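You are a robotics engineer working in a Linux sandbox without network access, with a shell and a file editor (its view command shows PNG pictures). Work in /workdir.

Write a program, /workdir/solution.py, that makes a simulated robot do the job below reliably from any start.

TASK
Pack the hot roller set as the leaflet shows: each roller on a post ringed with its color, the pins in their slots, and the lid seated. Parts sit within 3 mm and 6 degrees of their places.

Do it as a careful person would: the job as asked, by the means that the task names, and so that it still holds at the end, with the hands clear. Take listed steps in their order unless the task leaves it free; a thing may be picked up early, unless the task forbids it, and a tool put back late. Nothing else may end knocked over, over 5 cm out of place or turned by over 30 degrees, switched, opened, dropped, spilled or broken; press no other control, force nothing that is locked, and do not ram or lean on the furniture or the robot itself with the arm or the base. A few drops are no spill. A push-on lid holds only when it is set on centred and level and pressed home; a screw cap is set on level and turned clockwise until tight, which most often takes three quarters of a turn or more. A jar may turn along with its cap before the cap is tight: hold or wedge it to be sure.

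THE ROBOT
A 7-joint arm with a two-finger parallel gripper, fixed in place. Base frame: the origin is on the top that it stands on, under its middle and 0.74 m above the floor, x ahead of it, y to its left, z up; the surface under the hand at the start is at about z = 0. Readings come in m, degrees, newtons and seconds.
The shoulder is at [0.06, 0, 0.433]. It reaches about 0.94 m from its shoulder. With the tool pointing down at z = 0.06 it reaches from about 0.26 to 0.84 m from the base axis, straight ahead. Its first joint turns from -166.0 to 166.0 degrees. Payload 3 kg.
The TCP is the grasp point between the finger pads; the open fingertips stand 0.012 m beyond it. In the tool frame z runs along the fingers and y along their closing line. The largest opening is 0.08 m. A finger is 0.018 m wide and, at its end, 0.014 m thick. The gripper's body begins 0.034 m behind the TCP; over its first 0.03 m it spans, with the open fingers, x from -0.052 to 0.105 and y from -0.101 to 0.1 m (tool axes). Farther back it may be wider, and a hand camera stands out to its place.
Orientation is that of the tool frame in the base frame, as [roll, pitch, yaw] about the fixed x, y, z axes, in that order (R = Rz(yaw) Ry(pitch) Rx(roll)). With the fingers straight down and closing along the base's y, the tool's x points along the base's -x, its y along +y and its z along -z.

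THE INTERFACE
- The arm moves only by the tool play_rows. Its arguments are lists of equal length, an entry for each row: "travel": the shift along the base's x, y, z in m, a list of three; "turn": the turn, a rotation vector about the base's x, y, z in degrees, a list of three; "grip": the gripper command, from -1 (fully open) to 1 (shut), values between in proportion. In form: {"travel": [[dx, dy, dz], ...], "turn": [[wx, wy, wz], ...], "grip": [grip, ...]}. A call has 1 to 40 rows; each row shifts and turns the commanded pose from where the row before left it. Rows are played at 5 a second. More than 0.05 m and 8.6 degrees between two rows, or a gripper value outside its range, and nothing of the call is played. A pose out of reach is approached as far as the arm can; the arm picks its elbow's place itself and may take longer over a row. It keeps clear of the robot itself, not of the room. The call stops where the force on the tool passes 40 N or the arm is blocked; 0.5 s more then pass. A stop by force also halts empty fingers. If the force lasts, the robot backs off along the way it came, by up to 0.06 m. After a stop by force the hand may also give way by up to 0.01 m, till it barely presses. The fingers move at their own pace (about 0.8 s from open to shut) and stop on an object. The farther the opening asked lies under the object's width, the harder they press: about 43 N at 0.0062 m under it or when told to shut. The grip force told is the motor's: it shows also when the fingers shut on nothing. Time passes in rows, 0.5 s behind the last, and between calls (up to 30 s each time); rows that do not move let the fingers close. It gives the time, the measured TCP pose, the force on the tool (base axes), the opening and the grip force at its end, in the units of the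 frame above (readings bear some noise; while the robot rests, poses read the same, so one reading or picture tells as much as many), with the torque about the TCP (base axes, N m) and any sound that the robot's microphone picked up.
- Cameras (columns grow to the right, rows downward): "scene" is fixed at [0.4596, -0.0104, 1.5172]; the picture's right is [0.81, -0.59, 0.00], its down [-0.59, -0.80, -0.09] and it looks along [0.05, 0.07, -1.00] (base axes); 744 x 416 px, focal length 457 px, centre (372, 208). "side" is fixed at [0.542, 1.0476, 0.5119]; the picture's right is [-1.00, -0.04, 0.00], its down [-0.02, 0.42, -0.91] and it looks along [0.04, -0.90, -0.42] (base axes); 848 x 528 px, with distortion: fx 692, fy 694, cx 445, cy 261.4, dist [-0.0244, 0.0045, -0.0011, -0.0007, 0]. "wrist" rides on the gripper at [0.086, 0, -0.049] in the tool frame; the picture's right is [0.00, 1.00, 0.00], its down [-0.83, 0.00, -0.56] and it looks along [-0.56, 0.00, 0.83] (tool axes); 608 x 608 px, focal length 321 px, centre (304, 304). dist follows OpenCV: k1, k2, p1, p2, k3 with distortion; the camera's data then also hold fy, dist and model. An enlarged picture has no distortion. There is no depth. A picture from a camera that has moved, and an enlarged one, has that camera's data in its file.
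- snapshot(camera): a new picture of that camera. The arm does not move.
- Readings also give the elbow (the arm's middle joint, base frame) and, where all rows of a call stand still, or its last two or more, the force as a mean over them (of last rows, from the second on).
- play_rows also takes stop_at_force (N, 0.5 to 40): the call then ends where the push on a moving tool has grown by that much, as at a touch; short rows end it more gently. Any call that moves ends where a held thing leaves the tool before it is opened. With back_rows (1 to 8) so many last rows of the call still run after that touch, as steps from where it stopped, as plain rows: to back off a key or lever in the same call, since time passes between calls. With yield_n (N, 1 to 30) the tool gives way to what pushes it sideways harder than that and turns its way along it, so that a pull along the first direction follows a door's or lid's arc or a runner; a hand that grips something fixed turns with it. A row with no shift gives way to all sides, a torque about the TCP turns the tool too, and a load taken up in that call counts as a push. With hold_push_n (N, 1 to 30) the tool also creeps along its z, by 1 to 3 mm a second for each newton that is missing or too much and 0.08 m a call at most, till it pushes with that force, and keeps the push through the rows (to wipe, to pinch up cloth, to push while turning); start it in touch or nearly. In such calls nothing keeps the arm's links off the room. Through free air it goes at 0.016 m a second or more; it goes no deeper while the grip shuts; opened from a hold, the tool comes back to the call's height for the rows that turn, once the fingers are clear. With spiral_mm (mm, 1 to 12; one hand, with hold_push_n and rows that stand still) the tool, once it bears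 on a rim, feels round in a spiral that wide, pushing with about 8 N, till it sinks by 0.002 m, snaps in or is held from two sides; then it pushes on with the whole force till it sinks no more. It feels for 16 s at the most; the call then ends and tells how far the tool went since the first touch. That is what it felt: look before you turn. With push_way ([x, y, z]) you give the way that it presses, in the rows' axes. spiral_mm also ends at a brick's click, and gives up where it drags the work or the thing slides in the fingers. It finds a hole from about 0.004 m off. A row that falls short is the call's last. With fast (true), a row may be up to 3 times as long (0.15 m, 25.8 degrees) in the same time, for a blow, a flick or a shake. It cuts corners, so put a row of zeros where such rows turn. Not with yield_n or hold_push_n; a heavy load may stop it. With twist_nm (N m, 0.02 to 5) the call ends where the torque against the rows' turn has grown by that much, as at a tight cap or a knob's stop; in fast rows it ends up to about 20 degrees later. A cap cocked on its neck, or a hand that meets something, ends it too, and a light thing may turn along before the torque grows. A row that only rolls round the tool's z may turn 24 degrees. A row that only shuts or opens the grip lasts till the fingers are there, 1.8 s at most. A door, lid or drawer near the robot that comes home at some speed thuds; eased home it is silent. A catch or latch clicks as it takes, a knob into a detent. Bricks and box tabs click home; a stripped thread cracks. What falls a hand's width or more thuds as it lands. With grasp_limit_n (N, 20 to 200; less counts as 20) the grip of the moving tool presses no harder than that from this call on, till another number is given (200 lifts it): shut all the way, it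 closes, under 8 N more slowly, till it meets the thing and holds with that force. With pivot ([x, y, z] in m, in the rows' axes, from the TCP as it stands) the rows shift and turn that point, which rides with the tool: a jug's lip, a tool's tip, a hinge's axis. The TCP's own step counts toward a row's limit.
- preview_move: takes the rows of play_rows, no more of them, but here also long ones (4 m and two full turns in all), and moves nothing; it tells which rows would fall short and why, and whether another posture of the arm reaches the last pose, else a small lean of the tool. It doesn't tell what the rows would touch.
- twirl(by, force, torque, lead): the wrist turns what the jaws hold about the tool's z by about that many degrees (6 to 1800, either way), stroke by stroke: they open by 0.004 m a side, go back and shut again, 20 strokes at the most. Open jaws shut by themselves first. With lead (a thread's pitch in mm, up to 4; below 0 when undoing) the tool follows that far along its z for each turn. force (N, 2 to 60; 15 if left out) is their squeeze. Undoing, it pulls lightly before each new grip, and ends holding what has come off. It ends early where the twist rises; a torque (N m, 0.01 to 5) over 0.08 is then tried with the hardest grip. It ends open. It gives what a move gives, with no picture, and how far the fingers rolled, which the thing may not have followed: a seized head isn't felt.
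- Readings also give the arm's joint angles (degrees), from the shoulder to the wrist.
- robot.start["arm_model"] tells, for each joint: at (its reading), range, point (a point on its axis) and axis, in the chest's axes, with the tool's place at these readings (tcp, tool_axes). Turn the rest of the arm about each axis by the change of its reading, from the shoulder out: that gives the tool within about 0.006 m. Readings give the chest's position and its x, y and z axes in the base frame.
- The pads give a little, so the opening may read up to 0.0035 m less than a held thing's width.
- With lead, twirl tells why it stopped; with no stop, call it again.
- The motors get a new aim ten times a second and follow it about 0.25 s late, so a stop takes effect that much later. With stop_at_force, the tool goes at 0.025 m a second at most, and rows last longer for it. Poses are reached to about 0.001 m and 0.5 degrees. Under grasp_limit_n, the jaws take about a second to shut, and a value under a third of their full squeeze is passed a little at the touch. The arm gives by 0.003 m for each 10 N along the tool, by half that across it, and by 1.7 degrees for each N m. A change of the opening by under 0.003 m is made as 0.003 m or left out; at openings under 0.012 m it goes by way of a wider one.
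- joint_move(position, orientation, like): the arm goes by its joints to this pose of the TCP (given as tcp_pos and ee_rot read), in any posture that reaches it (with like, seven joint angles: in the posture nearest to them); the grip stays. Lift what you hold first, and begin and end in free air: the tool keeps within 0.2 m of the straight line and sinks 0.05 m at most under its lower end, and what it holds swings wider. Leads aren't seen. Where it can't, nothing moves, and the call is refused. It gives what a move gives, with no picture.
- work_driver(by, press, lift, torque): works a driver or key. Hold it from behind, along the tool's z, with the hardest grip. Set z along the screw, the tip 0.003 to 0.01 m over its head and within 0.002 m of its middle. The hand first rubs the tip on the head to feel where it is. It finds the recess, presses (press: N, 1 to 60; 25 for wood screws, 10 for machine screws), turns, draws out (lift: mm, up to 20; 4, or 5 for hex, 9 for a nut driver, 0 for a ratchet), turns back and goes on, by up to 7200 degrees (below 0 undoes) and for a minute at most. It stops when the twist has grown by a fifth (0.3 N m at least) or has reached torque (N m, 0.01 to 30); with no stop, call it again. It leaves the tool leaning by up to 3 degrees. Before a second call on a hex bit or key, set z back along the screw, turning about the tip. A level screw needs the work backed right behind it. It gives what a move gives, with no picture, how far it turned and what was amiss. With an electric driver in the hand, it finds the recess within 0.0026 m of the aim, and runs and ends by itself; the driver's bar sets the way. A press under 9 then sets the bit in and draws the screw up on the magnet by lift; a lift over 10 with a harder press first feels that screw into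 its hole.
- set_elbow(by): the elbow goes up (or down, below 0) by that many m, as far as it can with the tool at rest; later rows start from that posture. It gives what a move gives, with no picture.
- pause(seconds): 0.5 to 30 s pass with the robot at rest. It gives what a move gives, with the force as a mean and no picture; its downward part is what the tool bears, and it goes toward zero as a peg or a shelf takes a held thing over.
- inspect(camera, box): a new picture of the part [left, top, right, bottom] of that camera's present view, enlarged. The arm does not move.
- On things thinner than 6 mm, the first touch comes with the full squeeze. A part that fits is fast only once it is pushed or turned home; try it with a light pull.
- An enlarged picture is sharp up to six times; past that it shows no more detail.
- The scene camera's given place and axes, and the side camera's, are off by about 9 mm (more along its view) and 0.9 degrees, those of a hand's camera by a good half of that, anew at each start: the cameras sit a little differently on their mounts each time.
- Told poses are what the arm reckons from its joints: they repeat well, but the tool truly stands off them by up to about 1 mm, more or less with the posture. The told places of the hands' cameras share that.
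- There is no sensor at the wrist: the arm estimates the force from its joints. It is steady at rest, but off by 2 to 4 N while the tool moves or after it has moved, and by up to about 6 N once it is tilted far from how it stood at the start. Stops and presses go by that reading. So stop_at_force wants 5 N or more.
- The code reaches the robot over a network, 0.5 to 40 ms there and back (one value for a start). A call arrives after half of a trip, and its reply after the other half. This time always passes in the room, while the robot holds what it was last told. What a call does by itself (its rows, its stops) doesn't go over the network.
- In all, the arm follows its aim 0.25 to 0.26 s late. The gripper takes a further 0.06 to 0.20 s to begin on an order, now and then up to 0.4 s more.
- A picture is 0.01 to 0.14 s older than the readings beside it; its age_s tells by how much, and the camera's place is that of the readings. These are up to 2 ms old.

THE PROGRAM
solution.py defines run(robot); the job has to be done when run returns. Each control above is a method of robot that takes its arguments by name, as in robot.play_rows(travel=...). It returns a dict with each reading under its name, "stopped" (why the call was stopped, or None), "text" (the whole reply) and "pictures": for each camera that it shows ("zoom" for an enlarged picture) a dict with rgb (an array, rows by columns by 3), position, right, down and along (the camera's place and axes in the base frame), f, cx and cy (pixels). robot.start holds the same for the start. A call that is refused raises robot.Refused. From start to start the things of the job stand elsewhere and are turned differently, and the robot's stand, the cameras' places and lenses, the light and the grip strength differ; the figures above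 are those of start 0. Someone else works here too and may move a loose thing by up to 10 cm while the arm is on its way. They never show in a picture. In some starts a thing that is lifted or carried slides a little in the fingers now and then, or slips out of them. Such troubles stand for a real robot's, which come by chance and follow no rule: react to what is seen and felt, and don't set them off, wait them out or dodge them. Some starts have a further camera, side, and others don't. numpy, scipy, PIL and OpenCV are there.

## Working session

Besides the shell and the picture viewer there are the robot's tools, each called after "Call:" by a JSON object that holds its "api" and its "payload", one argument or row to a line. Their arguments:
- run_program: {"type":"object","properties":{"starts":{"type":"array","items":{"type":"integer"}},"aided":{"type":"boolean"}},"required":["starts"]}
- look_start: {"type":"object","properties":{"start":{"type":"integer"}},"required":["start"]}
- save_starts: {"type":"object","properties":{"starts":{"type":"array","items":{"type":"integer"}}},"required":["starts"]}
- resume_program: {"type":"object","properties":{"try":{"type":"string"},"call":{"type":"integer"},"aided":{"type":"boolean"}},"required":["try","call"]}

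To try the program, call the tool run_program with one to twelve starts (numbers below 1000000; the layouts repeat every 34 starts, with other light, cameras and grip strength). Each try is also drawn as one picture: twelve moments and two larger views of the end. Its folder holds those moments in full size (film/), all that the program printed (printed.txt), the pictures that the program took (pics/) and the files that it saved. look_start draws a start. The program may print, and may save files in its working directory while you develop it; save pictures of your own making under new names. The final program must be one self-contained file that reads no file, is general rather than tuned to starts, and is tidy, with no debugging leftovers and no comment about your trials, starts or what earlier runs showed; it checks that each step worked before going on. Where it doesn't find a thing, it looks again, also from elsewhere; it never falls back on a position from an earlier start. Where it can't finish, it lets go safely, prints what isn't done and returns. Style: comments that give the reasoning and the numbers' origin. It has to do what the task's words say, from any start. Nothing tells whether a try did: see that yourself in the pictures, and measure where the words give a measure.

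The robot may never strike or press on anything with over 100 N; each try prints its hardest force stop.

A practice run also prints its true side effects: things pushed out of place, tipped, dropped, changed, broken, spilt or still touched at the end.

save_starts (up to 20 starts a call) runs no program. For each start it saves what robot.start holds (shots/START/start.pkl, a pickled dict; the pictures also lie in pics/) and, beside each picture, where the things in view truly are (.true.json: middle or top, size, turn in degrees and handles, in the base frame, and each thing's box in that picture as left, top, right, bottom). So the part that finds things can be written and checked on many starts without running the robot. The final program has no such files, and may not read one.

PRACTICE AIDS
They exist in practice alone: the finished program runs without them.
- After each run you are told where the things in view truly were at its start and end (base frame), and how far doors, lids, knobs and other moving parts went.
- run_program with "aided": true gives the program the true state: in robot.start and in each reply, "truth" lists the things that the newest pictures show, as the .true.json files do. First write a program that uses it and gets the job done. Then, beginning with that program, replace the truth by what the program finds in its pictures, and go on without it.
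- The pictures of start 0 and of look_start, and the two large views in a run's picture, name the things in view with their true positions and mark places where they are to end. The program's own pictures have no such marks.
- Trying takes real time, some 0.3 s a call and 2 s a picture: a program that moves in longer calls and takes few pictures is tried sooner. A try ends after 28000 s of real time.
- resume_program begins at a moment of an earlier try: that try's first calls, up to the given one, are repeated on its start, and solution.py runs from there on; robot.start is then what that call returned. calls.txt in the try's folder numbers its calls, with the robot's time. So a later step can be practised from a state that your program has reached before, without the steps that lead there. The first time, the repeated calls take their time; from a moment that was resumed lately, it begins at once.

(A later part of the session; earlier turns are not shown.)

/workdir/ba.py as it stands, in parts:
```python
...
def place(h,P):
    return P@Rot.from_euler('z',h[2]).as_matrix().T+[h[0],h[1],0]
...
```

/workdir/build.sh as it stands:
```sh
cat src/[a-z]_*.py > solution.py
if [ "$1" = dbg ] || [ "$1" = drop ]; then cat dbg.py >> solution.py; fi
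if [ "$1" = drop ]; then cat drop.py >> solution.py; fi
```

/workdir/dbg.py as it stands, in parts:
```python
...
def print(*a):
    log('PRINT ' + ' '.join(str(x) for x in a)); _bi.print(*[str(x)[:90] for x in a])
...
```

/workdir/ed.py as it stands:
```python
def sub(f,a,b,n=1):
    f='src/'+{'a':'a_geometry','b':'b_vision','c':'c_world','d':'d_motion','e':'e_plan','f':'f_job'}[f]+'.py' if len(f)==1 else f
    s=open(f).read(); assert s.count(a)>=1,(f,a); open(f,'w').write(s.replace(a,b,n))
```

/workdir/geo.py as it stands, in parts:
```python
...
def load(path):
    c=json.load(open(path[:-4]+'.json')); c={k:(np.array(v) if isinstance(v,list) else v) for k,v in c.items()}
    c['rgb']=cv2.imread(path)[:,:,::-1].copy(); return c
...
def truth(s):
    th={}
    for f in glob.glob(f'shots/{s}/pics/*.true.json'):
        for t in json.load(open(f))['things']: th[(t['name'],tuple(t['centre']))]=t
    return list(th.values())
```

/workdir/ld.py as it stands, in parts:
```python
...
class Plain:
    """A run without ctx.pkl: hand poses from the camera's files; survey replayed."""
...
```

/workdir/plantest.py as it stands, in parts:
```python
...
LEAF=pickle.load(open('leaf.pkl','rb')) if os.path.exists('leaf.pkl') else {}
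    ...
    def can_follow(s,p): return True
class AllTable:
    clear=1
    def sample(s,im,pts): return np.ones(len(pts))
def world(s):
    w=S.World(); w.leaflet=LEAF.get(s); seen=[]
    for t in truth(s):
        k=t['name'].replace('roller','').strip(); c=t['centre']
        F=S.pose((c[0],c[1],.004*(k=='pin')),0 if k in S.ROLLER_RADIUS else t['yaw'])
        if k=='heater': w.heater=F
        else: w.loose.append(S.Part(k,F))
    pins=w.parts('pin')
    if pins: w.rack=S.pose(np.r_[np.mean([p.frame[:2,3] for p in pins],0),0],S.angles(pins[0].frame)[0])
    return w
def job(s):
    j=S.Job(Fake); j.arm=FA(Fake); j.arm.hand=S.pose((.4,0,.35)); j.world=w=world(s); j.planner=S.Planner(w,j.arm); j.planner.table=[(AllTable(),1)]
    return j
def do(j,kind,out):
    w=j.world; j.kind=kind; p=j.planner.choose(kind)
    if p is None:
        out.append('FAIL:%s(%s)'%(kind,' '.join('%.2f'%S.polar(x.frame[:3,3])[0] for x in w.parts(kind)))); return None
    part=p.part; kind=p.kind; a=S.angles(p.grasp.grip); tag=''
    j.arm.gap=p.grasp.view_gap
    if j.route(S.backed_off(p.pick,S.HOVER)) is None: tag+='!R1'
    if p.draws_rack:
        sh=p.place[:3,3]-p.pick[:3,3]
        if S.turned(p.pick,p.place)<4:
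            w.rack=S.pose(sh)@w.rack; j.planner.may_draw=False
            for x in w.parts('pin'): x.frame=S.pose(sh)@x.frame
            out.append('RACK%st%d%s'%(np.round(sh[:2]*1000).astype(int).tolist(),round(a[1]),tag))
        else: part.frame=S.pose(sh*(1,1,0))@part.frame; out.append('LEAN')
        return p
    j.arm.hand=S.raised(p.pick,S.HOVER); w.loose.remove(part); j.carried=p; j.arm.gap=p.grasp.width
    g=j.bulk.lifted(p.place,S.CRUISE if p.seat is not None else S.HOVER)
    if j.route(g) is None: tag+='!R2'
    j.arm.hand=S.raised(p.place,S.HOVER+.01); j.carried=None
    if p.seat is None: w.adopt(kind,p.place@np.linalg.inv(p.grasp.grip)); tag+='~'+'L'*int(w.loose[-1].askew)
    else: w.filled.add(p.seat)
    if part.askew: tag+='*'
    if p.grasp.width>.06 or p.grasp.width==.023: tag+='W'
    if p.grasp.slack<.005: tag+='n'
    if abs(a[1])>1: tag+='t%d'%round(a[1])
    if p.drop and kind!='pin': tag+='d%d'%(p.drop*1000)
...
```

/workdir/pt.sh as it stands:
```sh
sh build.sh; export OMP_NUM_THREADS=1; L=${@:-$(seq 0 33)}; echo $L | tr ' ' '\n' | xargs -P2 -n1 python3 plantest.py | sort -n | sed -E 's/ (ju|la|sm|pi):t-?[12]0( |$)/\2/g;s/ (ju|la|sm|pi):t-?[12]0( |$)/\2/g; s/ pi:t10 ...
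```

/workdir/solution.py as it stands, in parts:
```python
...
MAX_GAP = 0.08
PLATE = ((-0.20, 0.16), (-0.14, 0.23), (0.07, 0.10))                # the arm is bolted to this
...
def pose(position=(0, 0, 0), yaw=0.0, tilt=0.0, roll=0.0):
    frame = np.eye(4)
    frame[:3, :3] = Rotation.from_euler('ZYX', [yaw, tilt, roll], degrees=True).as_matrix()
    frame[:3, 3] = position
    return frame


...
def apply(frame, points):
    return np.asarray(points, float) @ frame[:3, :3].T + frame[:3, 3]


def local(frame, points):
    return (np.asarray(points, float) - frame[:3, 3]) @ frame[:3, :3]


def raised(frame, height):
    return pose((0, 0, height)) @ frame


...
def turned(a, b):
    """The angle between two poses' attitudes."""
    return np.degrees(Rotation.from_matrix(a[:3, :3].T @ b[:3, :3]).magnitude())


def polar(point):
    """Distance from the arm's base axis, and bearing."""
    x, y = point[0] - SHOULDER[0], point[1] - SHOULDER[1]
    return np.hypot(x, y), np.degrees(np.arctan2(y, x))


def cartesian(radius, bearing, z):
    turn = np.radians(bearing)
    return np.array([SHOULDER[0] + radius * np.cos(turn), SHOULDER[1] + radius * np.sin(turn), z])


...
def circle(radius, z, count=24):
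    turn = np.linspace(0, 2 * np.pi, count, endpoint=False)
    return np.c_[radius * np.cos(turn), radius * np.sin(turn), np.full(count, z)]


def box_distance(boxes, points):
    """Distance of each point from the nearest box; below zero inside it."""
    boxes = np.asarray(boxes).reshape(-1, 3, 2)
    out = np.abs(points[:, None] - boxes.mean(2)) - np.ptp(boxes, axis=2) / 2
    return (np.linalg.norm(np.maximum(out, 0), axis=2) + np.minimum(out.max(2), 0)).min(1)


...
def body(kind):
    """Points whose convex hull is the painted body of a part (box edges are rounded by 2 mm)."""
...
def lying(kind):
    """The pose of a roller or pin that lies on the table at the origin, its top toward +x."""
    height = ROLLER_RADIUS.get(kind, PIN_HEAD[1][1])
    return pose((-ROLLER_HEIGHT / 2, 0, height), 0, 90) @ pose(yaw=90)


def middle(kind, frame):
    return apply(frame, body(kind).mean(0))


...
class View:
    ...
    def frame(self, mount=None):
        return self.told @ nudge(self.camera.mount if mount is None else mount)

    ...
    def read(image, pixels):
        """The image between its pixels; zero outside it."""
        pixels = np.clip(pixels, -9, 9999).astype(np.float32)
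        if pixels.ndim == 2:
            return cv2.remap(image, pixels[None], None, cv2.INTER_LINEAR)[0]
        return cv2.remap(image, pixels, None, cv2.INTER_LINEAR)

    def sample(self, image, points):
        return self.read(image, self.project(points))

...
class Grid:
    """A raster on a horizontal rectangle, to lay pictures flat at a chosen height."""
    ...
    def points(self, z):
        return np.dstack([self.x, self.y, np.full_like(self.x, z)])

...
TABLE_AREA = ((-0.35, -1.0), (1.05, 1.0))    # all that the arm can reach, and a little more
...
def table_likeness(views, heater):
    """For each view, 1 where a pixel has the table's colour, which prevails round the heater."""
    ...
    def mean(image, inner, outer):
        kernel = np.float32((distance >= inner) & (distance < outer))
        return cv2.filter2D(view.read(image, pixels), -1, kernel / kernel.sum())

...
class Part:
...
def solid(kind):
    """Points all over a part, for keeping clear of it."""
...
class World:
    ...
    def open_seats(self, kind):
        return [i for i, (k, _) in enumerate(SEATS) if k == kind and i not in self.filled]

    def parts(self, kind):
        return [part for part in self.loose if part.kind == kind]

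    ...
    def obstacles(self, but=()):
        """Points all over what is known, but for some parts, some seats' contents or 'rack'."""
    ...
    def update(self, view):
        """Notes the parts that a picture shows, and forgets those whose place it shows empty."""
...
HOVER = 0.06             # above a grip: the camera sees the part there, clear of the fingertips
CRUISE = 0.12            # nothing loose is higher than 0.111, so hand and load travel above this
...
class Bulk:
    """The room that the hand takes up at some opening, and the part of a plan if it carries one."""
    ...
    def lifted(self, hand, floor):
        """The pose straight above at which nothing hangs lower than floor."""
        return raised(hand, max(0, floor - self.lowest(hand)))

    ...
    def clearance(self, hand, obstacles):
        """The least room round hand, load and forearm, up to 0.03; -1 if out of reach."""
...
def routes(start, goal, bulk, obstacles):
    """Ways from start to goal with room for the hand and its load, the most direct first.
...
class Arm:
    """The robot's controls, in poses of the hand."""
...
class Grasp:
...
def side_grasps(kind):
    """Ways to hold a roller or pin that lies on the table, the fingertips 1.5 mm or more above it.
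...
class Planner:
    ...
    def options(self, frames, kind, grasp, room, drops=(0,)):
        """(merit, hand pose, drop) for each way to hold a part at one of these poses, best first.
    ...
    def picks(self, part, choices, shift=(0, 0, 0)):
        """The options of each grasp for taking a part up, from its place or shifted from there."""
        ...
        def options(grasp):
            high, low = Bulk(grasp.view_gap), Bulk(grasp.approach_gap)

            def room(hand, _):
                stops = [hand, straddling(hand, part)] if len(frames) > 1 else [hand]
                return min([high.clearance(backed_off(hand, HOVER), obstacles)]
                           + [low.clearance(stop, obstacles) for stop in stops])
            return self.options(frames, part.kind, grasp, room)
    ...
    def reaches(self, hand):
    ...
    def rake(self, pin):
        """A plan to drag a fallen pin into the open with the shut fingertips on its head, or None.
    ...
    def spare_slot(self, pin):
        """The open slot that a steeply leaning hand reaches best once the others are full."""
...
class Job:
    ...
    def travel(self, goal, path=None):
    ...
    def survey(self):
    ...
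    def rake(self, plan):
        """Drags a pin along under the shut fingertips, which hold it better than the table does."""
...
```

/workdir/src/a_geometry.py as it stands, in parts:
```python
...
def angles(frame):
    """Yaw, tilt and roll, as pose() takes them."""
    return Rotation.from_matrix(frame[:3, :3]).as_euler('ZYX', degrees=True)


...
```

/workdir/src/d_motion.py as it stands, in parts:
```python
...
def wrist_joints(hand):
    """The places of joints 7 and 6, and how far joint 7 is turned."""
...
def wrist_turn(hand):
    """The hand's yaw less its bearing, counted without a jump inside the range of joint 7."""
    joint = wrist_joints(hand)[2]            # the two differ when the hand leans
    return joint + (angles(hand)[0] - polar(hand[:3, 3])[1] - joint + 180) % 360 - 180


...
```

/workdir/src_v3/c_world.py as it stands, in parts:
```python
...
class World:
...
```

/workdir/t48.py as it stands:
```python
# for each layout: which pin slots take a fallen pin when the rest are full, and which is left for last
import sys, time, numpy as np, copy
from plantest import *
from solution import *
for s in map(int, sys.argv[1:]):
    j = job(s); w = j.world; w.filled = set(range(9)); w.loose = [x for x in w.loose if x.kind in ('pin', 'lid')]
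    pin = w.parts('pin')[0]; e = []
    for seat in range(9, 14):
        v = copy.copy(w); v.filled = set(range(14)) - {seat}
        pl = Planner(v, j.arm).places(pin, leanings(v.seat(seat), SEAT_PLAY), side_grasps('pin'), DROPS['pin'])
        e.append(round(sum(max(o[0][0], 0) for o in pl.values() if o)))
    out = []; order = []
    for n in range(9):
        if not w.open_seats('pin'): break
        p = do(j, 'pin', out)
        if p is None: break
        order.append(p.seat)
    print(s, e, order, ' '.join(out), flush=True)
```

```bash
cd /workdir; python3 - <<'EOF'
s=open('plantest.py').read()
s=s.replace("if S.turned(p.pick,p.place)<4:\n            w.rack=S.pose(sh)@w.rack; j.planner.may_draw=False","if True:\n            j.planner.drawn_from.append(w.rack); w.rack=S.pose(sh)@w.rack")
s=s.replace("    if p.draws_rack:\n","    if p.rakes:\n        sh=(p.place-p.pick)[:3,3]; part.frame=S.pose(sh)@part.frame; out.append('RAKE%d%s'%(np.linalg.norm(sh)*1000,tag)); return p\n    if p.draws_rack:\n",1)
open('plantest.py','w').write(s)
EOF
cat > t49.py <<'EOF'
# whole recoveries of a last pin lying flat on the table
import sys, time, numpy as np, copy, pickle
from plantest import *
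from solution import *
bad = []
for s in map(int, sys.argv[1:]):
    rng = np.random.default_rng(s); res = []
    for n in range(4):
        j = job(s); w = j.world; pin = w.parts('pin')[0]; w.filled = set(range(9))
        spare = j.planner.spare_slot(pin); w.filled = set(range(14)) - {spare}; w.loose = w.parts('lid'); obst = w.obstacles()
        while True:
            u = rng.uniform(0, 1); c = (1-u)*w.rack[:2,3] + u*apply(w.heater, (0.11,0,0))[:2] + rng.normal(0, 0.06, 2)
            f = pose((*c, 0), rng.uniform(0, 360)) @ lying('pin'); P = apply(f, solid('pin'))
            if ((np.abs(local(w.heater, P)[:, :2]) < (0.157, 0.082)).all(1).any() or (np.abs(local(w.loose[0].frame, P)[:, :2]) < (0.148, 0.075)).all(1).any() or (np.abs(local(w.rack, P)[:, :2]) < (0.021, 0.078)).all(1).any()
                or cdist(P, obst).min() < 0.005 or box_distance(PLATE, P + (0, 0, 0.08)).min() < 0.003 or local(w.leaflet, f[:3,3])[0] > 0): continue
            break
        w.loose.append(Part('pin', f, askew=True)); out = []; t = time.time()
        for k in range(7):
            if not w.open_seats('pin') or do(j, 'pin', out) is None: break
        ok = not w.open_seats('pin')
        if not ok: pickle.dump(f, open('/tmp/bad_%d_%d.pkl' % (s, n), 'wb'))
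        res.append(('ok%d' % len(out) + ('!' if '!R' in ''.join(out) else '')) if ok else 'BAD[%s r=%.2f]' % (' '.join(out), polar(f[:3,3])[0]))
    print(s, *res, flush=True)
EOF
export OMP_NUM_THREADS=1; rm -f /tmp/bad_*; python3 t48.py 11; time (seq 0 33 | timeout 570 xargs -P2 -n2 python3 t49.py > o1.txt); sort -n o1.txt
```

```text
11 [0, 9, 10, 10, 25] [None, 12, 10, 11, 9, 13] RACK[0, -30]t10 pi:t30 pi:t30 pi:t20 pi:/
2 ok2 ok1 ok2 ok3
3 ok1 ok2 ok2 ok2
6 ok1 ok2 ok1 ok2
14 ok1! ok2 BAD[FAIL:pin(0.38) r=0.38] ok2
24 BAD[FAIL:pin(0.23) r=0.23] BAD[FAIL:pin(0.23) r=0.23] BAD[FAIL:pin(0.25) r=0.25] BAD[FAIL:pin(0.21) r=0.21]
26 ok2 ok1 BAD[FAIL:pin(0.25) r=0.25] BAD[FAIL:pin(0.25) r=0.25]
27 ok1 ok2 ok1 BAD[FAIL:pin(0.66) r=0.66]Traceback (most recent call last):
  File "/workdir/t49.py", line 15, in <module>
    or cdist(P, obst).min() < 0.005 or box_distance(PLATE, P + (0, 0, 0.08)).min() < 0.003 or local(w.leaflet, f[:3,3])[0] > 0): continue
                                                                                              ~~~~~^^^^^^^^^^^^^^^^^^^^
  File "/workdir/solution.py", line 115, in local
    return (np.asarray(points, float) - frame[:3, 3]) @ frame[:3, :3]
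                                        ~~~~~^^^^^^^
TypeError: 'NoneType' object is not subscriptable
Traceback (most recent call last):
  File "/workdir/t49.py", line 15, in <module>
    or cdist(P, obst).min() < 0.005 or box_distance(PLATE, P + (0, 0, 0.08)).min() < 0.003 or local(w.leaflet, f[:3,3])[0] > 0): continue
                                                                                              ~~~~~^^^^^^^^^^^^^^^^^^^^
  File "/workdir/solution.py", line 115, in local
    return (np.asarray(points, float) - frame[:3, 3]) @ frame[:3, :3]
                                        ~~~~~^^^^^^^
TypeError: 'NoneType' object is not subscriptable
/workdir/t49.py:19: UserWarning: Gimbal lock detected. Setting third angle to zero since it is not possible to uniquely determine all angles.
  if not w.open_seats('pin') or do(j, 'pin', out) is None: break
Traceback (most recent call last):
  File "/workdir/t49.py", line 15, in <module>
    or cdist(P, obst).min() < 0.005 or box_distance(PLATE, P + (0, 0, 0.08)).min() < 0.003 or local(w.leaflet, f[:3,3])[0] > 0): continue
                                                                                              ~~~~~^^^^^^^^^^^^^^^^^^^^
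  File "/workdir/solution.py", line 115, in local
    return (np.asarray(points, float) - frame[:3, 3]) @ frame[:3, :3]
                                        ~~~~~^^^^^^^
TypeError: 'NoneType' object is not subscriptable
Traceback (most recent call last):
  File "/workdir/t49.py", line 15, in <module>
    or cdist(P, obst).min() < 0.005 or box_distance(PLATE, P + (0, 0, 0.08)).min() < 0.003 or local(w.leaflet, f[:3,3])[0] > 0): continue
                                                                                              ~~~~~^^^^^^^^^^^^^^^^^^^^
  File "/workdir/solution.py", line 115, in local
    return (np.asarray(points, float) - frame[:3, 3]) @ frame[:3, :3]
                                        ~~~~~^^^^^^^
TypeError: 'NoneType' object is not subscriptable
Traceback (most recent call last):
  File "/workdir/t49.py", line 15, in <module>
    or cdist(P, obst).min() < 0.005 or box_distance(PLATE, P + (0, 0, 0.08)).min() < 0.003 or local(w.leaflet, f[:3,3])[0] > 0): continue
                                                                                              ~~~~~^^^^^^^^^^^^^^^^^^^^
  File "/workdir/solution.py", line 115, in local
    return (np.asarray(points, float) - frame[:3, 3]) @ frame[:3, :3]
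                                        ~~~~~^^^^^^^
TypeError: 'NoneType' object is not subscriptable
Traceback (most recent call last):
  File "/workdir/t49.py", line 15, in <module>
    or cdist(P, obst).min() < 0.005 or box_distance(PLATE, P + (0, 0, 0.08)).min() < 0.003 or local(w.leaflet, f[:3,3])[0] > 0): continue
                                                                                              ~~~~~^^^^^^^^^^^^^^^^^^^^
  File "/workdir/solution.py", line 115, in local
    return (np.asarray(points, float) - frame[:3, 3]) @ frame[:3, :3]
                                        ~~~~~^^^^^^^
TypeError: 'NoneType' object is not subscriptable
Traceback (most recent call last):
  File "/workdir/t49.py", line 15, in <module>
    or cdist(P, obst).min() < 0.005 or box_distance(PLATE, P + (0, 0, 0.08)).min() < 0.003 or local(w.leaflet, f[:3,3])[0] > 0): continue
                                                                                              ~~~~~^^^^^^^^^^^^^^^^^^^^
  File "/workdir/solution.py", line 115, in local
    return (np.asarray(points, float) - frame[:3, 3]) @ frame[:3, :3]
                                        ~~~~~^^^^^^^
TypeError: 'NoneType' object is not subscriptable
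Traceback (most recent call last):
  File "/workdir/t49.py", line 15, in <module>
    or cdist(P, obst).min() < 0.005 or box_distance(PLATE, P + (0, 0, 0.08)).min() < 0.003 or local(w.leaflet, f[:3,3])[0] > 0): continue
                                                                                              ~~~~~^^^^^^^^^^^^^^^^^^^^
  File "/workdir/solution.py", line 115, in local
    return (np.asarray(points, float) - frame[:3, 3]) @ frame[:3, :3]
                                        ~~~~~^^^^^^^
TypeError: 'NoneType' object is not subscriptable
Traceback (most recent call last):
  File "/workdir/t49.py", line 15, in <module>
    or cdist(P, obst).min() < 0.005 or box_distance(PLATE, P + (0, 0, 0.08)).min() < 0.003 or local(w.leaflet, f[:3,3])[0] > 0): continue
                                                                                              ~~~~~^^^^^^^^^^^^^^^^^^^^
  File "/workdir/solution.py", line 115, in local
    return (np.asarray(points, float) - frame[:3, 3]) @ frame[:3, :3]
                                        ~~~~~^^^^^^^
TypeError: 'NoneType' object is not subscriptable
Traceback (most recent call last):
  File "/workdir/t49.py", line 15, in <module>
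    or cdist(P, obst).min() < 0.005 or box_distance(PLATE, P + (0, 0, 0.08)).min() < 0.003 or local(w.leaflet, f[:3,3])[0] > 0): continue
                                                                                              ~~~~~^^^^^^^^^^^^^^^^^^^^
  File "/workdir/solution.py", line 115, in local
    return (np.asarray(points, float) - frame[:3, 3]) @ frame[:3, :3]
                                        ~~~~~^^^^^^^
TypeError: 'NoneType' object is not subscriptable
Traceback (most recent call last):
  File "/workdir/t49.py", line 15, in <module>
    or cdist(P, obst).min() < 0.005 or box_distance(PLATE, P + (0, 0, 0.08)).min() < 0.003 or local(w.leaflet, f[:3,3])[0] > 0): continue
                                                                                              ~~~~~^^^^^^^^^^^^^^^^^^^^
  File "/workdir/solution.py", line 115, in local
    return (np.asarray(points, float) - frame[:3, 3]) @ frame[:3, :3]
                                        ~~~~~^^^^^^^
TypeError: 'NoneType' object is not subscriptable
Traceback (most recent call last):
  File "/workdir/t49.py", line 15, in <module>
    or cdist(P, obst).min() < 0.005 or box_distance(PLATE, P + (0, 0, 0.08)).min() < 0.003 or local(w.leaflet, f[:3,3])[0] > 0): continue
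                                                                                              ~~~~~^^^^^^^^^^^^^^^^^^^^
  File "/workdir/solution.py", line 115, in local
    return (np.asarray(points, float) - frame[:3, 3]) @ frame[:3, :3]
                                        ~~~~~^^^^^^^
TypeError: 'NoneType' object is not subscriptable
Traceback (most recent call last):
  File "/workdir/t49.py", line 15, in <module>
    or cdist(P, obst).min() < 0.005 or box_distance(PLATE, P + (0, 0, 0.08)).min() < 0.003 or local(w.leaflet, f[:3,3])[0] > 0): continue
                                                                                              ~~~~~^^^^^^^^^^^^^^^^^^^^
  File "/workdir/solution.py", line 115, in local
    return (np.asarray(points, float) - frame[:3, 3]) @ frame[:3, :3]
                                        ~~~~~^^^^^^^
TypeError: 'NoneType' object is not subscriptable
Traceback (most recent call last):
  File "/workdir/t49.py", line 15, in <module>
    or cdist(P, obst).min() < 0.005 or box_distance(PLATE, P + (0, 0, 0.08)).min() < 0.003 or local(w.leaflet, f[:3,3])[0] > 0): continue
                                                                                              ~~~~~^^^^^^^^^^^^^^^^^^^^
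  File "/workdir/solution.py", line 115, in local
    return (np.asarray(points, float) - frame[:3, 3]) @ frame[:3, :3]
                                        ~~~~~^^^^^^^
TypeError: 'NoneType' object is not subscriptable
Traceback (most recent call last):
  File "/workdir/t49.py", line 15, in <module>
    or cdist(P, obst).min() < 0.005 or box_distance(PLATE, P + (0, 0, 0.08)).min() < 0.003 or local(w.leaflet, f[:3,3])[0] > 0): continue
                                                                                              ~~~~~^^^^^^^^^^^^^^^^^^^^
  File "/workdir/solution.py", line 115, in local
    return (np.asarray(points, float) - frame[:3, 3]) @ frame[:3, :3]
                                        ~~~~~^^^^^^^
TypeError: 'NoneType' object is not subscriptable

real	0m38.324s
user	1m7.445s
sys	0m0.762s
```

```bash
cd /workdir; mkdir -p worlds; cat > t50.py <<'EOF'
import sys, glob, pickle, ld, numpy as np
from solution import *
for s in map(int, sys.argv[1:]):
    d = [x for x in sorted(glob.glob('runs/0*_start%d' % s)) if x[5:8] in ('029', '037', '038', '039', '049')][-1]
    p = ld.Plain(d); w = p.survey()
    for v in p.vs: w.update(v)
    g = Grid(*TABLE_AREA, 0.01); pts = g.points(0)
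    bare = np.max([v.sample(im * v.clear, pts) for v, im in zip(p.vs, table_likeness(p.vs, w.heater))], 0)
    pickle.dump(dict(heater=w.heater, leaflet=w.leaflet, bare=bare), open('worlds/%d.pkl' % (s % 34), 'wb'))
    print(s % 34, round(p.share, 2), w.heater[:2, 3].round(3), w.leaflet[:2, 3].round(3), flush=True)
EOF
export OMP_NUM_THREADS=1; time (seq 170 203 | timeout 570 xargs -P2 -n4 python3 t50.py 2>&1 | sort -n); python3 - <<'EOF'
from geo import truth
for s in range(34): print(s, [[round(x,3) for x in t['centre'][:2]] for t in truth(s) if 'heater' in t['name']], end='; ')
EOF
```

```text
0 0.97 [0.528 0.206] [ 0.733 -0.031]
1 0.94 [0.173 0.376] [0.495 0.338]
2 0.98 [0.273 0.189] [0.52  0.148]
3 0.96 [0.392 0.244] [0.546 0.224]
4 0.97 [0.462 0.064] [ 0.616 -0.129]
5 0.97 [ 0.452 -0.242] [ 0.325 -0.469]
6 0.97 [0.139 0.317] [0.525 0.325]
7 0.96 [0.381 0.032] [ 0.601 -0.146]
8 0.95 [0.411 0.001] [ 0.591 -0.117]
9 0.97 [0.379 0.024] [0.517 0.211]
10 0.96 [0.217 0.521] [0.45  0.428]
11 0.97 [ 0.179 -0.348] [ 0.535 -0.299]
12 0.97 [ 0.398 -0.332] [ 0.521 -0.25 ]
13 0.96 [0.156 0.446] [0.47  0.432]
14 0.98 [0.317 0.147] [ 0.533 -0.009]
15 0.98 [0.344 0.378] [0.53  0.397]
16 0.96 [ 0.172 -0.323] [ 0.498 -0.276]
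17 0.98 [0.387 0.21 ] [ 0.668 -0.031]
18 0.98 [0.467 0.12 ] [ 0.574 -0.2  ]
19 0.99 [0.254 0.258] [0.53  0.196]
20 0.98 [ 0.355 -0.089] [ 0.486 -0.281]
21 0.94 [0.505 0.186] [0.775 0.038]
22 0.99 [0.183 0.361] [0.527 0.342]
23 0.96 [ 0.287 -0.23 ] [ 0.523 -0.252]
24 0.96 [ 0.402 -0.004] [0.666 0.088]
25 0.97 [0.57  0.011] [ 0.659 -0.091]
26 0.98 [ 0.336 -0.055] [0.659 0.109]
27 0.96 [0.295 0.428] [0.498 0.404]
28 0.96 [0.271 0.303] [0.504 0.362]
29 0.97 [0.121 0.373] [0.524 0.16 ]
30 0.97 [0.371 0.095] [ 0.494 -0.243]
31 0.97 [ 0.413 -0.015] [0.626 0.126]
32 0.97 [ 0.42  -0.105] [ 0.256 -0.528]
33 0.97 [0.513 0.259] [0.741 0.053]
0 [[0.527, 0.205]]; 1 [[0.173, 0.376]]; 2 [[0.272, 0.189]]; 3 [[0.393, 0.244]]; 4 [[0.461, 0.064]]; 5 [[0.451, -0.24]]; 6 [[0.138, 0.317]]; 7 [[0.382, 0.033]]; 8 [[0.412, 0.001]]; 9 [[0.379, 0.023]]; 10 [[0.217, 0.521]]; 11 [[0.178, -0.348]]; 12 [[0.397, -0.333]]; 13 [[0.156, 0.446]]; 14 [[0.317, 0.146]]; 15 [[0.344, 0.378]]; 16 [[0.172, -0.325]]; 17 [[0.387, 0.209]]; 18 [[0.467, 0.121]]; 19 [[0.252, 0.258]]; 20 [[0.355, -0.089]]; 21 [[0.504, 0.186]]; 22 [[0.183, 0.362]]; 23 [[0.287, -0.229]]; 24 [[0.402, -0.003]]; 25 [[0.569, 0.012]]; 26 [[0.336, -0.056]]; 27 [[0.295, 0.427]]; 28 [[0.271, 0.303]]; 29 [[0.121, 0.374]]; 30 [[0.372, 0.096]]; 31 [[0.413, -0.015]]; 32 [[0.421, -0.106]]; 33 [[0.514, 0.26]]; 
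real	1m0.845s
user	1m51.943s
sys	0m2.099s
```

```bash
cd /workdir; python3 - <<'EOF'
s=open('plantest.py').read()
s=s.replace("w=S.World(); w.leaflet=LEAF.get(s); seen=[]","w=S.World(); w.leaflet=pickle.load(open('worlds/%d.pkl'%s,'rb'))['leaflet']; seen=[]")
s=s.replace("""class AllTable:
    clear=1
    def sample(s,im,pts): return np.ones(len(pts))""","""class AllTable:
    clear=1
    def __init__(s,n): s.b=pickle.load(open('worlds/%d.pkl'%n,'rb'))['bare']
    def sample(s,im,pts):
        i=np.clip(((pts[:,:2]-S.TABLE_AREA[0])/.01).round().astype(int),0,np.array(s.b.shape)-1); return s.b[i[:,0],i[:,1]]""")
s=s.replace("AllTable(),1","AllTable(s),1")
open('plantest.py','w').write(s)
EOF
export OMP_NUM_THREADS=1; rm -f /tmp/bad_*; time (seq 0 33 | timeout 570 xargs -P2 -n2 python3 -W ignore t49.py > o1.txt 2>&1); sort -n o1.txt
```

```text
0 ok2 ok2 ok1 BAD[FAIL:pin(0.75) r=0.75]
1 ok1 ok3! ok2 ok2!
2 ok2 ok1 ok2 ok3
3 ok1 ok2 ok2 ok2
4 ok1 ok3 ok2 ok2
5 ok2 ok2 ok2 ok2
6 ok1 ok2 ok1 ok2
7 ok1 ok2 ok2 ok2
8 ok3 ok2 ok3 ok1
9 BAD[FAIL:pin(0.17) r=0.17] ok2 ok2 ok3
10 ok2 ok1 ok2 ok1
11 ok2 ok1 ok3 ok3
12 ok1 ok1! ok2 ok2!
13 ok2 ok1 ok2 ok2
14 ok1! ok2 BAD[FAIL:pin(0.38) r=0.38] ok2
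15 ok2 ok3 BAD[FAIL:pin(0.79) r=0.79] ok2
16 ok3 ok2 ok2 ok1
17 ok1 ok1 ok1 ok2
18 ok3 ok1! ok2 ok2
19 ok2 ok2 ok2 ok1
20 ok3 ok3 ok2! BAD[FAIL:pin(0.45) r=0.45]
21 ok2 ok2 ok2 ok2
22 ok2 ok2 ok2 ok2
23 BAD[FAIL:pin(0.22) r=0.22] ok2 ok2 ok1
24 BAD[FAIL:pin(0.23) r=0.23] BAD[FAIL:pin(0.23) r=0.23] BAD[FAIL:pin(0.25) r=0.25] BAD[FAIL:pin(0.21) r=0.21]
25 ok2! ok2 ok3 ok3
26 ok2 ok1 BAD[FAIL:pin(0.25) r=0.25] BAD[FAIL:pin(0.25) r=0.25]
27 ok1 ok2 ok1 BAD[FAIL:pin(0.66) r=0.66]
28 ok1 ok1 ok2 ok2
29 ok3 ok1 ok2 ok1
30 ok2 ok1 ok2 ok1
31 ok1 BAD[FAIL:pin(0.17) r=0.17] ok1 ok2
32 ok2 ok2 ok1 ok1
33 ok3 ok3 BAD[FAIL:pin(0.75) r=0.75] ok2
real	4m10.137s
user	7m45.162s
sys	0m0.846s
```

```bash
cd /workdir; sed -e "s/res.append(('ok%d'.*/res.append(' '.join(out)) if '!R' in ''.join(out) else None/" t49.py > t51.py
python3 - <<'EOF'
s=open('/workdir/plantest.py').read()
s=s.replace("is None: tag+='!R1'","is None: tag+='!R1'+desc(j.arm.hand)+desc(p.pick)").replace("is None: tag+='!R2'","is None: tag+='!R2'+desc(p.pick)+desc(p.place)")
s=s.replace("def do(j,","def desc(h): return '(r%.2f z%.2f w%d j%d t%d/%d)'%(S.polar(h[:3,3])[0],h[2,3],S.wrist_turn(h),S.wrist_joints(h)[2],*S.angles(h)[1:])\ndef do(j,",1)
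open('/workdir/plantest.py','w').write(s)
EOF
export OMP_NUM_THREADS=1; echo 1 12 14 18 20 25 | xargs -P2 -n1 python3 -W ignore t51.py
```

```text
1 RAKE80 pi:~L*Wt-90 pi:!R2(r0.60 z0.02 w87 j69 t30/0)(r0.47 z0.10 w194 j192 t-59/0)*Wt-60 pi:~L*Wt-75 pi:!R2(r0.60 z0.02 w87 j69 t30/0)(r0.47 z0.10 w194 j192 t-59/0)*Wt-60
12 pi:!R1(r0.34 z0.35 w0 j0 t0/0)(r0.31 z0.02 w-136 j-86 t29/0)!R2(r0.31 z0.02 w-136 j-86 t29/0)(r0.51 z0.10 w53 j108 t-59/0)*Wt-60 pi:!R1(r0.34 z0.35 w0 j0 t0/0)(r0.40 z0.02 w-152 j-77 t45/0)!R2(r0.40 z0.02 w-152 j-77 t45/0)(r0.38 z0.02 w-21 j-14 t45/0)~L*Wt45m-2 pi:*Wt-45
14 pi:!R2(r0.46 z0.02 w-107 j-93 t15/0)(r0.37 z0.10 w68 j126 t-66/0)*Wt-75
18 pi:!R2(r0.55 z0.02 w32 j25 t30/0)(r0.44 z0.10 w195 j192 t-59/0)*Wt-60
25 RAKE199!R1(r0.34 z0.35 w0 j0 t0/0)(r0.64 z0.02 w196 j194 t-14/0) pi:*Wt65
20 RAKE80 pi:!R2(r0.26 z0.02 w-109 j-84 t15/0)(r0.31 z0.10 w168 j171 t-66/0)*Wt-75m-6
```

```bash
cd /workdir; cat > e3.py <<'EOF'
from ed import sub
sub('e', '''    def best(self, plans):
        """The best plan that the robot's own preview passes, or None."""
        for plan in sorted(plans, key=lambda plan: -plan.merit)[:60]:
            if self.reaches(plan.pick) and self.reaches(raised(plan.place, plan.drop)):
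                return plan
        return None
''', '''    def has_way(self, plan):
        """A steep hand may be within the joints' ranges at both ends of a way, but not between."""
        over, laden = backed_off(plan.pick, HOVER), Bulk(plan.grasp.width, plan)
        trips = [(perch(polar(over[:3, 3])[1]), over, Bulk(plan.grasp.view_gap))]
        if not plan.rakes:
            trips.append((over, laden.lifted(plan.place, CRUISE), laden))
        return all(any(routes(*trip, self.world.obstacles(but=[plan.part]))) for trip in trips)

    def best(self, plans):
        """The best plan that the robot's own preview passes, or None."""
        for plan in sorted(plans, key=lambda plan: -plan.merit)[:60]:
            if (self.reaches(plan.pick) and self.reaches(raised(plan.place, plan.drop))
                    and (not plan.part.askew or self.has_way(plan))):
                return plan
        return None
''')
sub('d', '''def backed_off(hand, distance):
''', '''def perch(bearing):
    """A pose above the leaflet's top, with every joint well within its range."""
    return pose(cartesian(0.45, bearing, 0.38), bearing)


def backed_off(hand, distance):
''')
sub('d', '''            position=cartesian(0.45, bearing, 0.38).tolist(), orientation=[180, 0, bearing - 180],
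''', '''            position=perch(bearing)[:3, 3].tolist(), orientation=[180, 0, bearing - 180],
''')
sub('f', 'self.travel(pose(cartesian(0.45, bearing, 0.38), bearing))', 'self.travel(perch(bearing))')
EOF
PYTHONPATH=/workdir python3 e3.py; sh build.sh; export OMP_NUM_THREADS=1; time (echo 1 12 14 18 20 25 | xargs -P2 -n1 python3 -W ignore t49.py)
cat > t52.py <<'EOF'
import glob, pickle, numpy as np, cv2
from plantest import *
from solution import *
ims = []
for fn in sorted(glob.glob('/tmp/bad_*')):
    s = int(fn.split('_')[1]); f = pickle.load(open(fn, 'rb')); w = world(s); w.loose = w.parts('lid'); w.filled = set(range(13))
    im = np.full((300, 300, 3), 255, np.uint8); c = middle('pin', f)
    def px(p): return int(150 - (p[1] - c[1]) * 750), int(150 - (p[0] - c[0]) * 750)
    for p in sorted(w.obstacles(), key=lambda p: p[2]): cv2.circle(im, px(p), 1, (int(min(p[2] * 1000, 255)), 100, 0), -1)
    for p in apply(f, solid('pin')): cv2.circle(im, px(p), 2, (0, 0, 255), -1)
    cv2.putText(im, '%s r%.2f b%d' % (fn[9:-4], *polar(c)), (5, 15), 0, .5, (0, 0, 0)); cv2.rectangle(im, (0, 0), (299, 299), (0, 0, 0)); ims.append(im)
while len(ims) % 5: ims.append(ims[0] * 0)
cv2.imwrite('pics/bad_spots.png', np.vstack([np.hstack(ims[i:i + 5]) for i in range(0, len(ims), 5)]))
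EOF
python3 t52.py
```

```text
12 ok1 ok1 ok2 ok2
1 ok1 ok3 ok2 ok2
14 ok2 ok2 BAD[FAIL:pin(0.38) r=0.38] ok2
18 ok3 ok1 ok2 ok2
20 ok3 ok3 ok3 BAD[FAIL:pin(0.45) r=0.45]
25 BAD[FAIL:pin(0.67) r=0.67] ok2 ok3 ok3
real	1m15.252s
user	2m14.090s
sys	0m0.325s
```

View /workdir/pics/bad_spots.png

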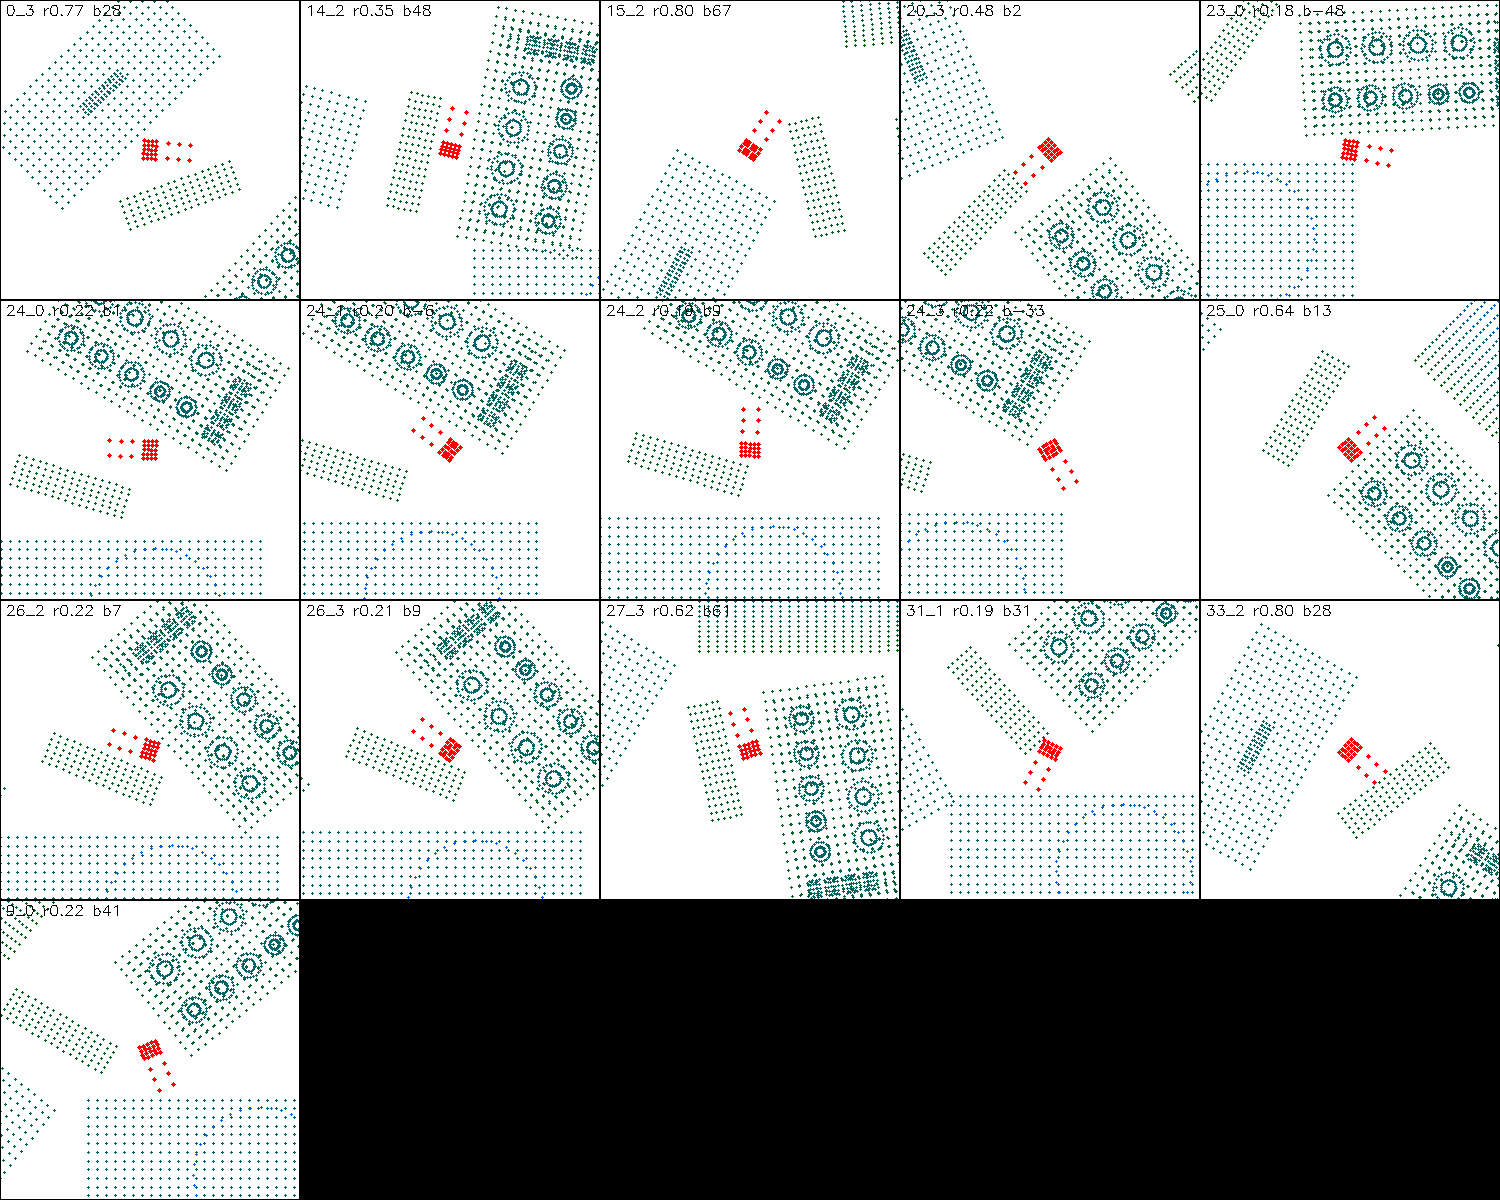

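```bash
cd /workdir; cat > t53.py <<'EOF'
import glob, pickle, numpy as np, sys
from plantest import *
from solution import *
for fn in sorted(glob.glob('/tmp/bad_*')):
    s = int(fn.split('_')[1]); f = pickle.load(open(fn, 'rb')); j = job(s); w = j.world; pin = w.parts('pin')[0]; w.filled = set(range(9))
    spare = j.planner.spare_slot(pin); w.filled = set(range(14)) - {spare}; w.loose = w.parts('lid'); pin = Part('pin', f, askew=True); w.loose.append(pin)
    pl = j.planner; shut, obstacles = Bulk(0), w.obstacles(but=[pin]); head = apply(f, body('pin')); top = np.append(head.mean(0)[:2], head[:, 2].max())
    def room(hand, _): return min(shut.clearance(raised(hand, z), obstacles) for z in (0, HOVER))
    cnt = []
    for tilt in (0, 15, -15, 30, -30, 45, -45):
        press = Grasp(pose(tilt=tilt) @ pose((-0.009 * np.sign(tilt), 0, 0.012)), 0, 0)
        cnt.append(len(pl.options([pose(top, yaw) for yaw in range(0, 180, 15)], 'pin', press, room)))
    npick = sum(map(bool, pl.picks(pin, side_grasps('pin')).values()))
    a = pl.rake(pin) is not None
    pl.is_bare = lambda *a: True; b = pl.rake(pin) is not None
    pl.has_way = lambda *a: True; c = pl.rake(pin) is not None
    print(fn[9:-4], 'starts', cnt, 'picks', npick, a, b, c, flush=True)
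EOF
python3 -W ignore t53.py
```

```text
0_3 starts [0, 0, 0, 0, 0, 0, 0] picks 0 False False False
14_2 starts [0, 0, 1, 0, 0, 0, 0] picks 0 False False False
15_2 starts [0, 0, 0, 0, 0, 0, 0] picks 0 False False False
20_3 starts [0, 0, 0, 0, 0, 1, 0] picks 0 False False False
23_0 starts [0, 0, 0, 0, 0, 0, 0] picks 0 False False False
24_0 starts [0, 0, 0, 0, 0, 0, 0] picks 0 False False False
24_1 starts [0, 0, 0, 0, 0, 0, 0] picks 0 False False False
24_2 starts [0, 0, 0, 0, 0, 0, 0] picks 0 False False False
24_3 starts [0, 0, 0, 0, 0, 0, 0] picks 0 False False False
25_0 starts [0, 0, 1, 1, 0, 0, 0] picks 0 False False True
26_2 starts [0, 0, 0, 0, 0, 0, 0] picks 0 False False False
26_3 starts [0, 0, 0, 0, 0, 0, 0] picks 0 False False False
27_3 starts [1, 0, 1, 0, 1, 0, 0] picks 0 False False False
31_1 starts [0, 0, 0, 0, 0, 0, 0] picks 0 False False False
33_2 starts [0, 0, 0, 0, 0, 0, 0] picks 0 False False False
9_0 starts [0, 0, 0, 0, 0, 0, 0] picks 0 False False False
```

```bash
cd /workdir; sh build.sh; cp solution.py cand_060.py; awk 'length>100' solution.py; python3 -m pyflakes solution.py 2>/dev/null; sh pt.sh > o2.txt 2>&1; cat o2.txt
```

```text
Still running in the background as job /tmp/bash_jobs.1000/cb8719d7f993 (pid 14532).
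```

```bash
cd /workdir; cat /tmp/bash_jobs.1000/cb8719d7f993/stdout; cat > drop3.py <<'EOF'

# ---- dev only: lets the second and the last pin fall on purpose
def _dropper():
    st = {'count': 0, 'armed': False}
    follow, lift, handle = Arm.follow, Job.lift, Job.handle
    def _lift(self, plan):
        st.setdefault('rng', np.random.default_rng(int(abs(self.world.heater[0, 3]) * 1e7)))
        lift(self, plan)
        if plan.kind == 'pin' and not plan.part.askew:
            st['armed'] = st['count'] in (1, 4); st['count'] += 1
    def _follow(arm, path, force=None, **options):
        if st['armed']:
            st['armed'] = False
            k = int(st['rng'].integers(2, max(3, min(len(path), 9))))
            rows = arm.rows((path + path[-1:] * 5)[:k + 3])
            rows['grip'][k:] = [max(-1., 1 - 2 * (arm.gap + .02) / MAX_GAP)] * 3
            arm.reading = arm.robot.play_rows(**rows)
            return 'dropped'
        return follow(arm, path, force, **options)
    def _handle(self, plan):
        if plan.part.askew or plan.seat is None:
            print(round(self.arm.reading['time_s']), plan.kind, 'rake' if plan.rakes else plan.seat, plan.part.frame[:3, 3].round(3), plan.part.frame[2, :3].round(2), angles(plan.pick).round(), plan.place[:3, 3].round(3), angles(plan.place).round(), round(plan.merit))
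        handle(self, plan)
    Arm.follow, Job.lift, Job.handle = _follow, _lift, _handle
_dropper()
EOF
cat cand_060.py drop3.py > solution.py
```

```text
0 la:t30 li:Wt-40 36s
1 la:t40 40s
2 sm:t30 pi:t40\ pi:t50/m-1 pi:t30\ pi:t20\\ li:t10 36s
3 ju:t-40 41s
4 ju:t30 li:t-20 40s
5 li:Wt-20 39s
6 ju:t40 pi:\ li:t-10 44s
7 ju:t40 ju:t30d6 la:t20 39s
8 la:t30 pi:t30 40s
9 la:t20d6 pi:/ 41s
10 ju:t-30 li:Wt-20 37s
11 RACK[0, -30]t10 pi:t30 pi:t30 pi:/ 49s
12 pi:t-10/ pi:t20 li:t10 33s
13 38s
14 la:t-40 la:t30 la:t30 li:t10 34s
15 ju:t30 sm:t10 li:Wt-20 38s
16 pi:\ pi:\ pi:/ li:t10 39s
17 sm:t30 li:Wt30 40s
18 41s
19 la:t40 pi:t40 pi:t30 pi:t20\ pi:\ 44s
20 la:t10 pi:t40\ pi:t30\\ 42s
21 li:Wt-40 34s
22 ju:t40 li:Wt-10 38s
23 la:t30 pi:t20/ pi:/ 35s
24 pi:t40 pi:t40 pi:t20/ pi:t30 pi:/ 36s
25 li:Wt-30 36s
26 ju:t30 ju:t30 la:t20 pi:t30/ pi:t30/ pi:t20/ pi:/ li:t10 33s
27 ju:t30 li:Wt-20 38s
28 la:t50m-2 pi:t20 pi:\ 43s
29 sm:t10 41s
30 ju:t40 pi:\ 40s
31 pi:t30/ pi:/ 40s
32 li:t-20 39s
33 li:Wt-40 35s
```

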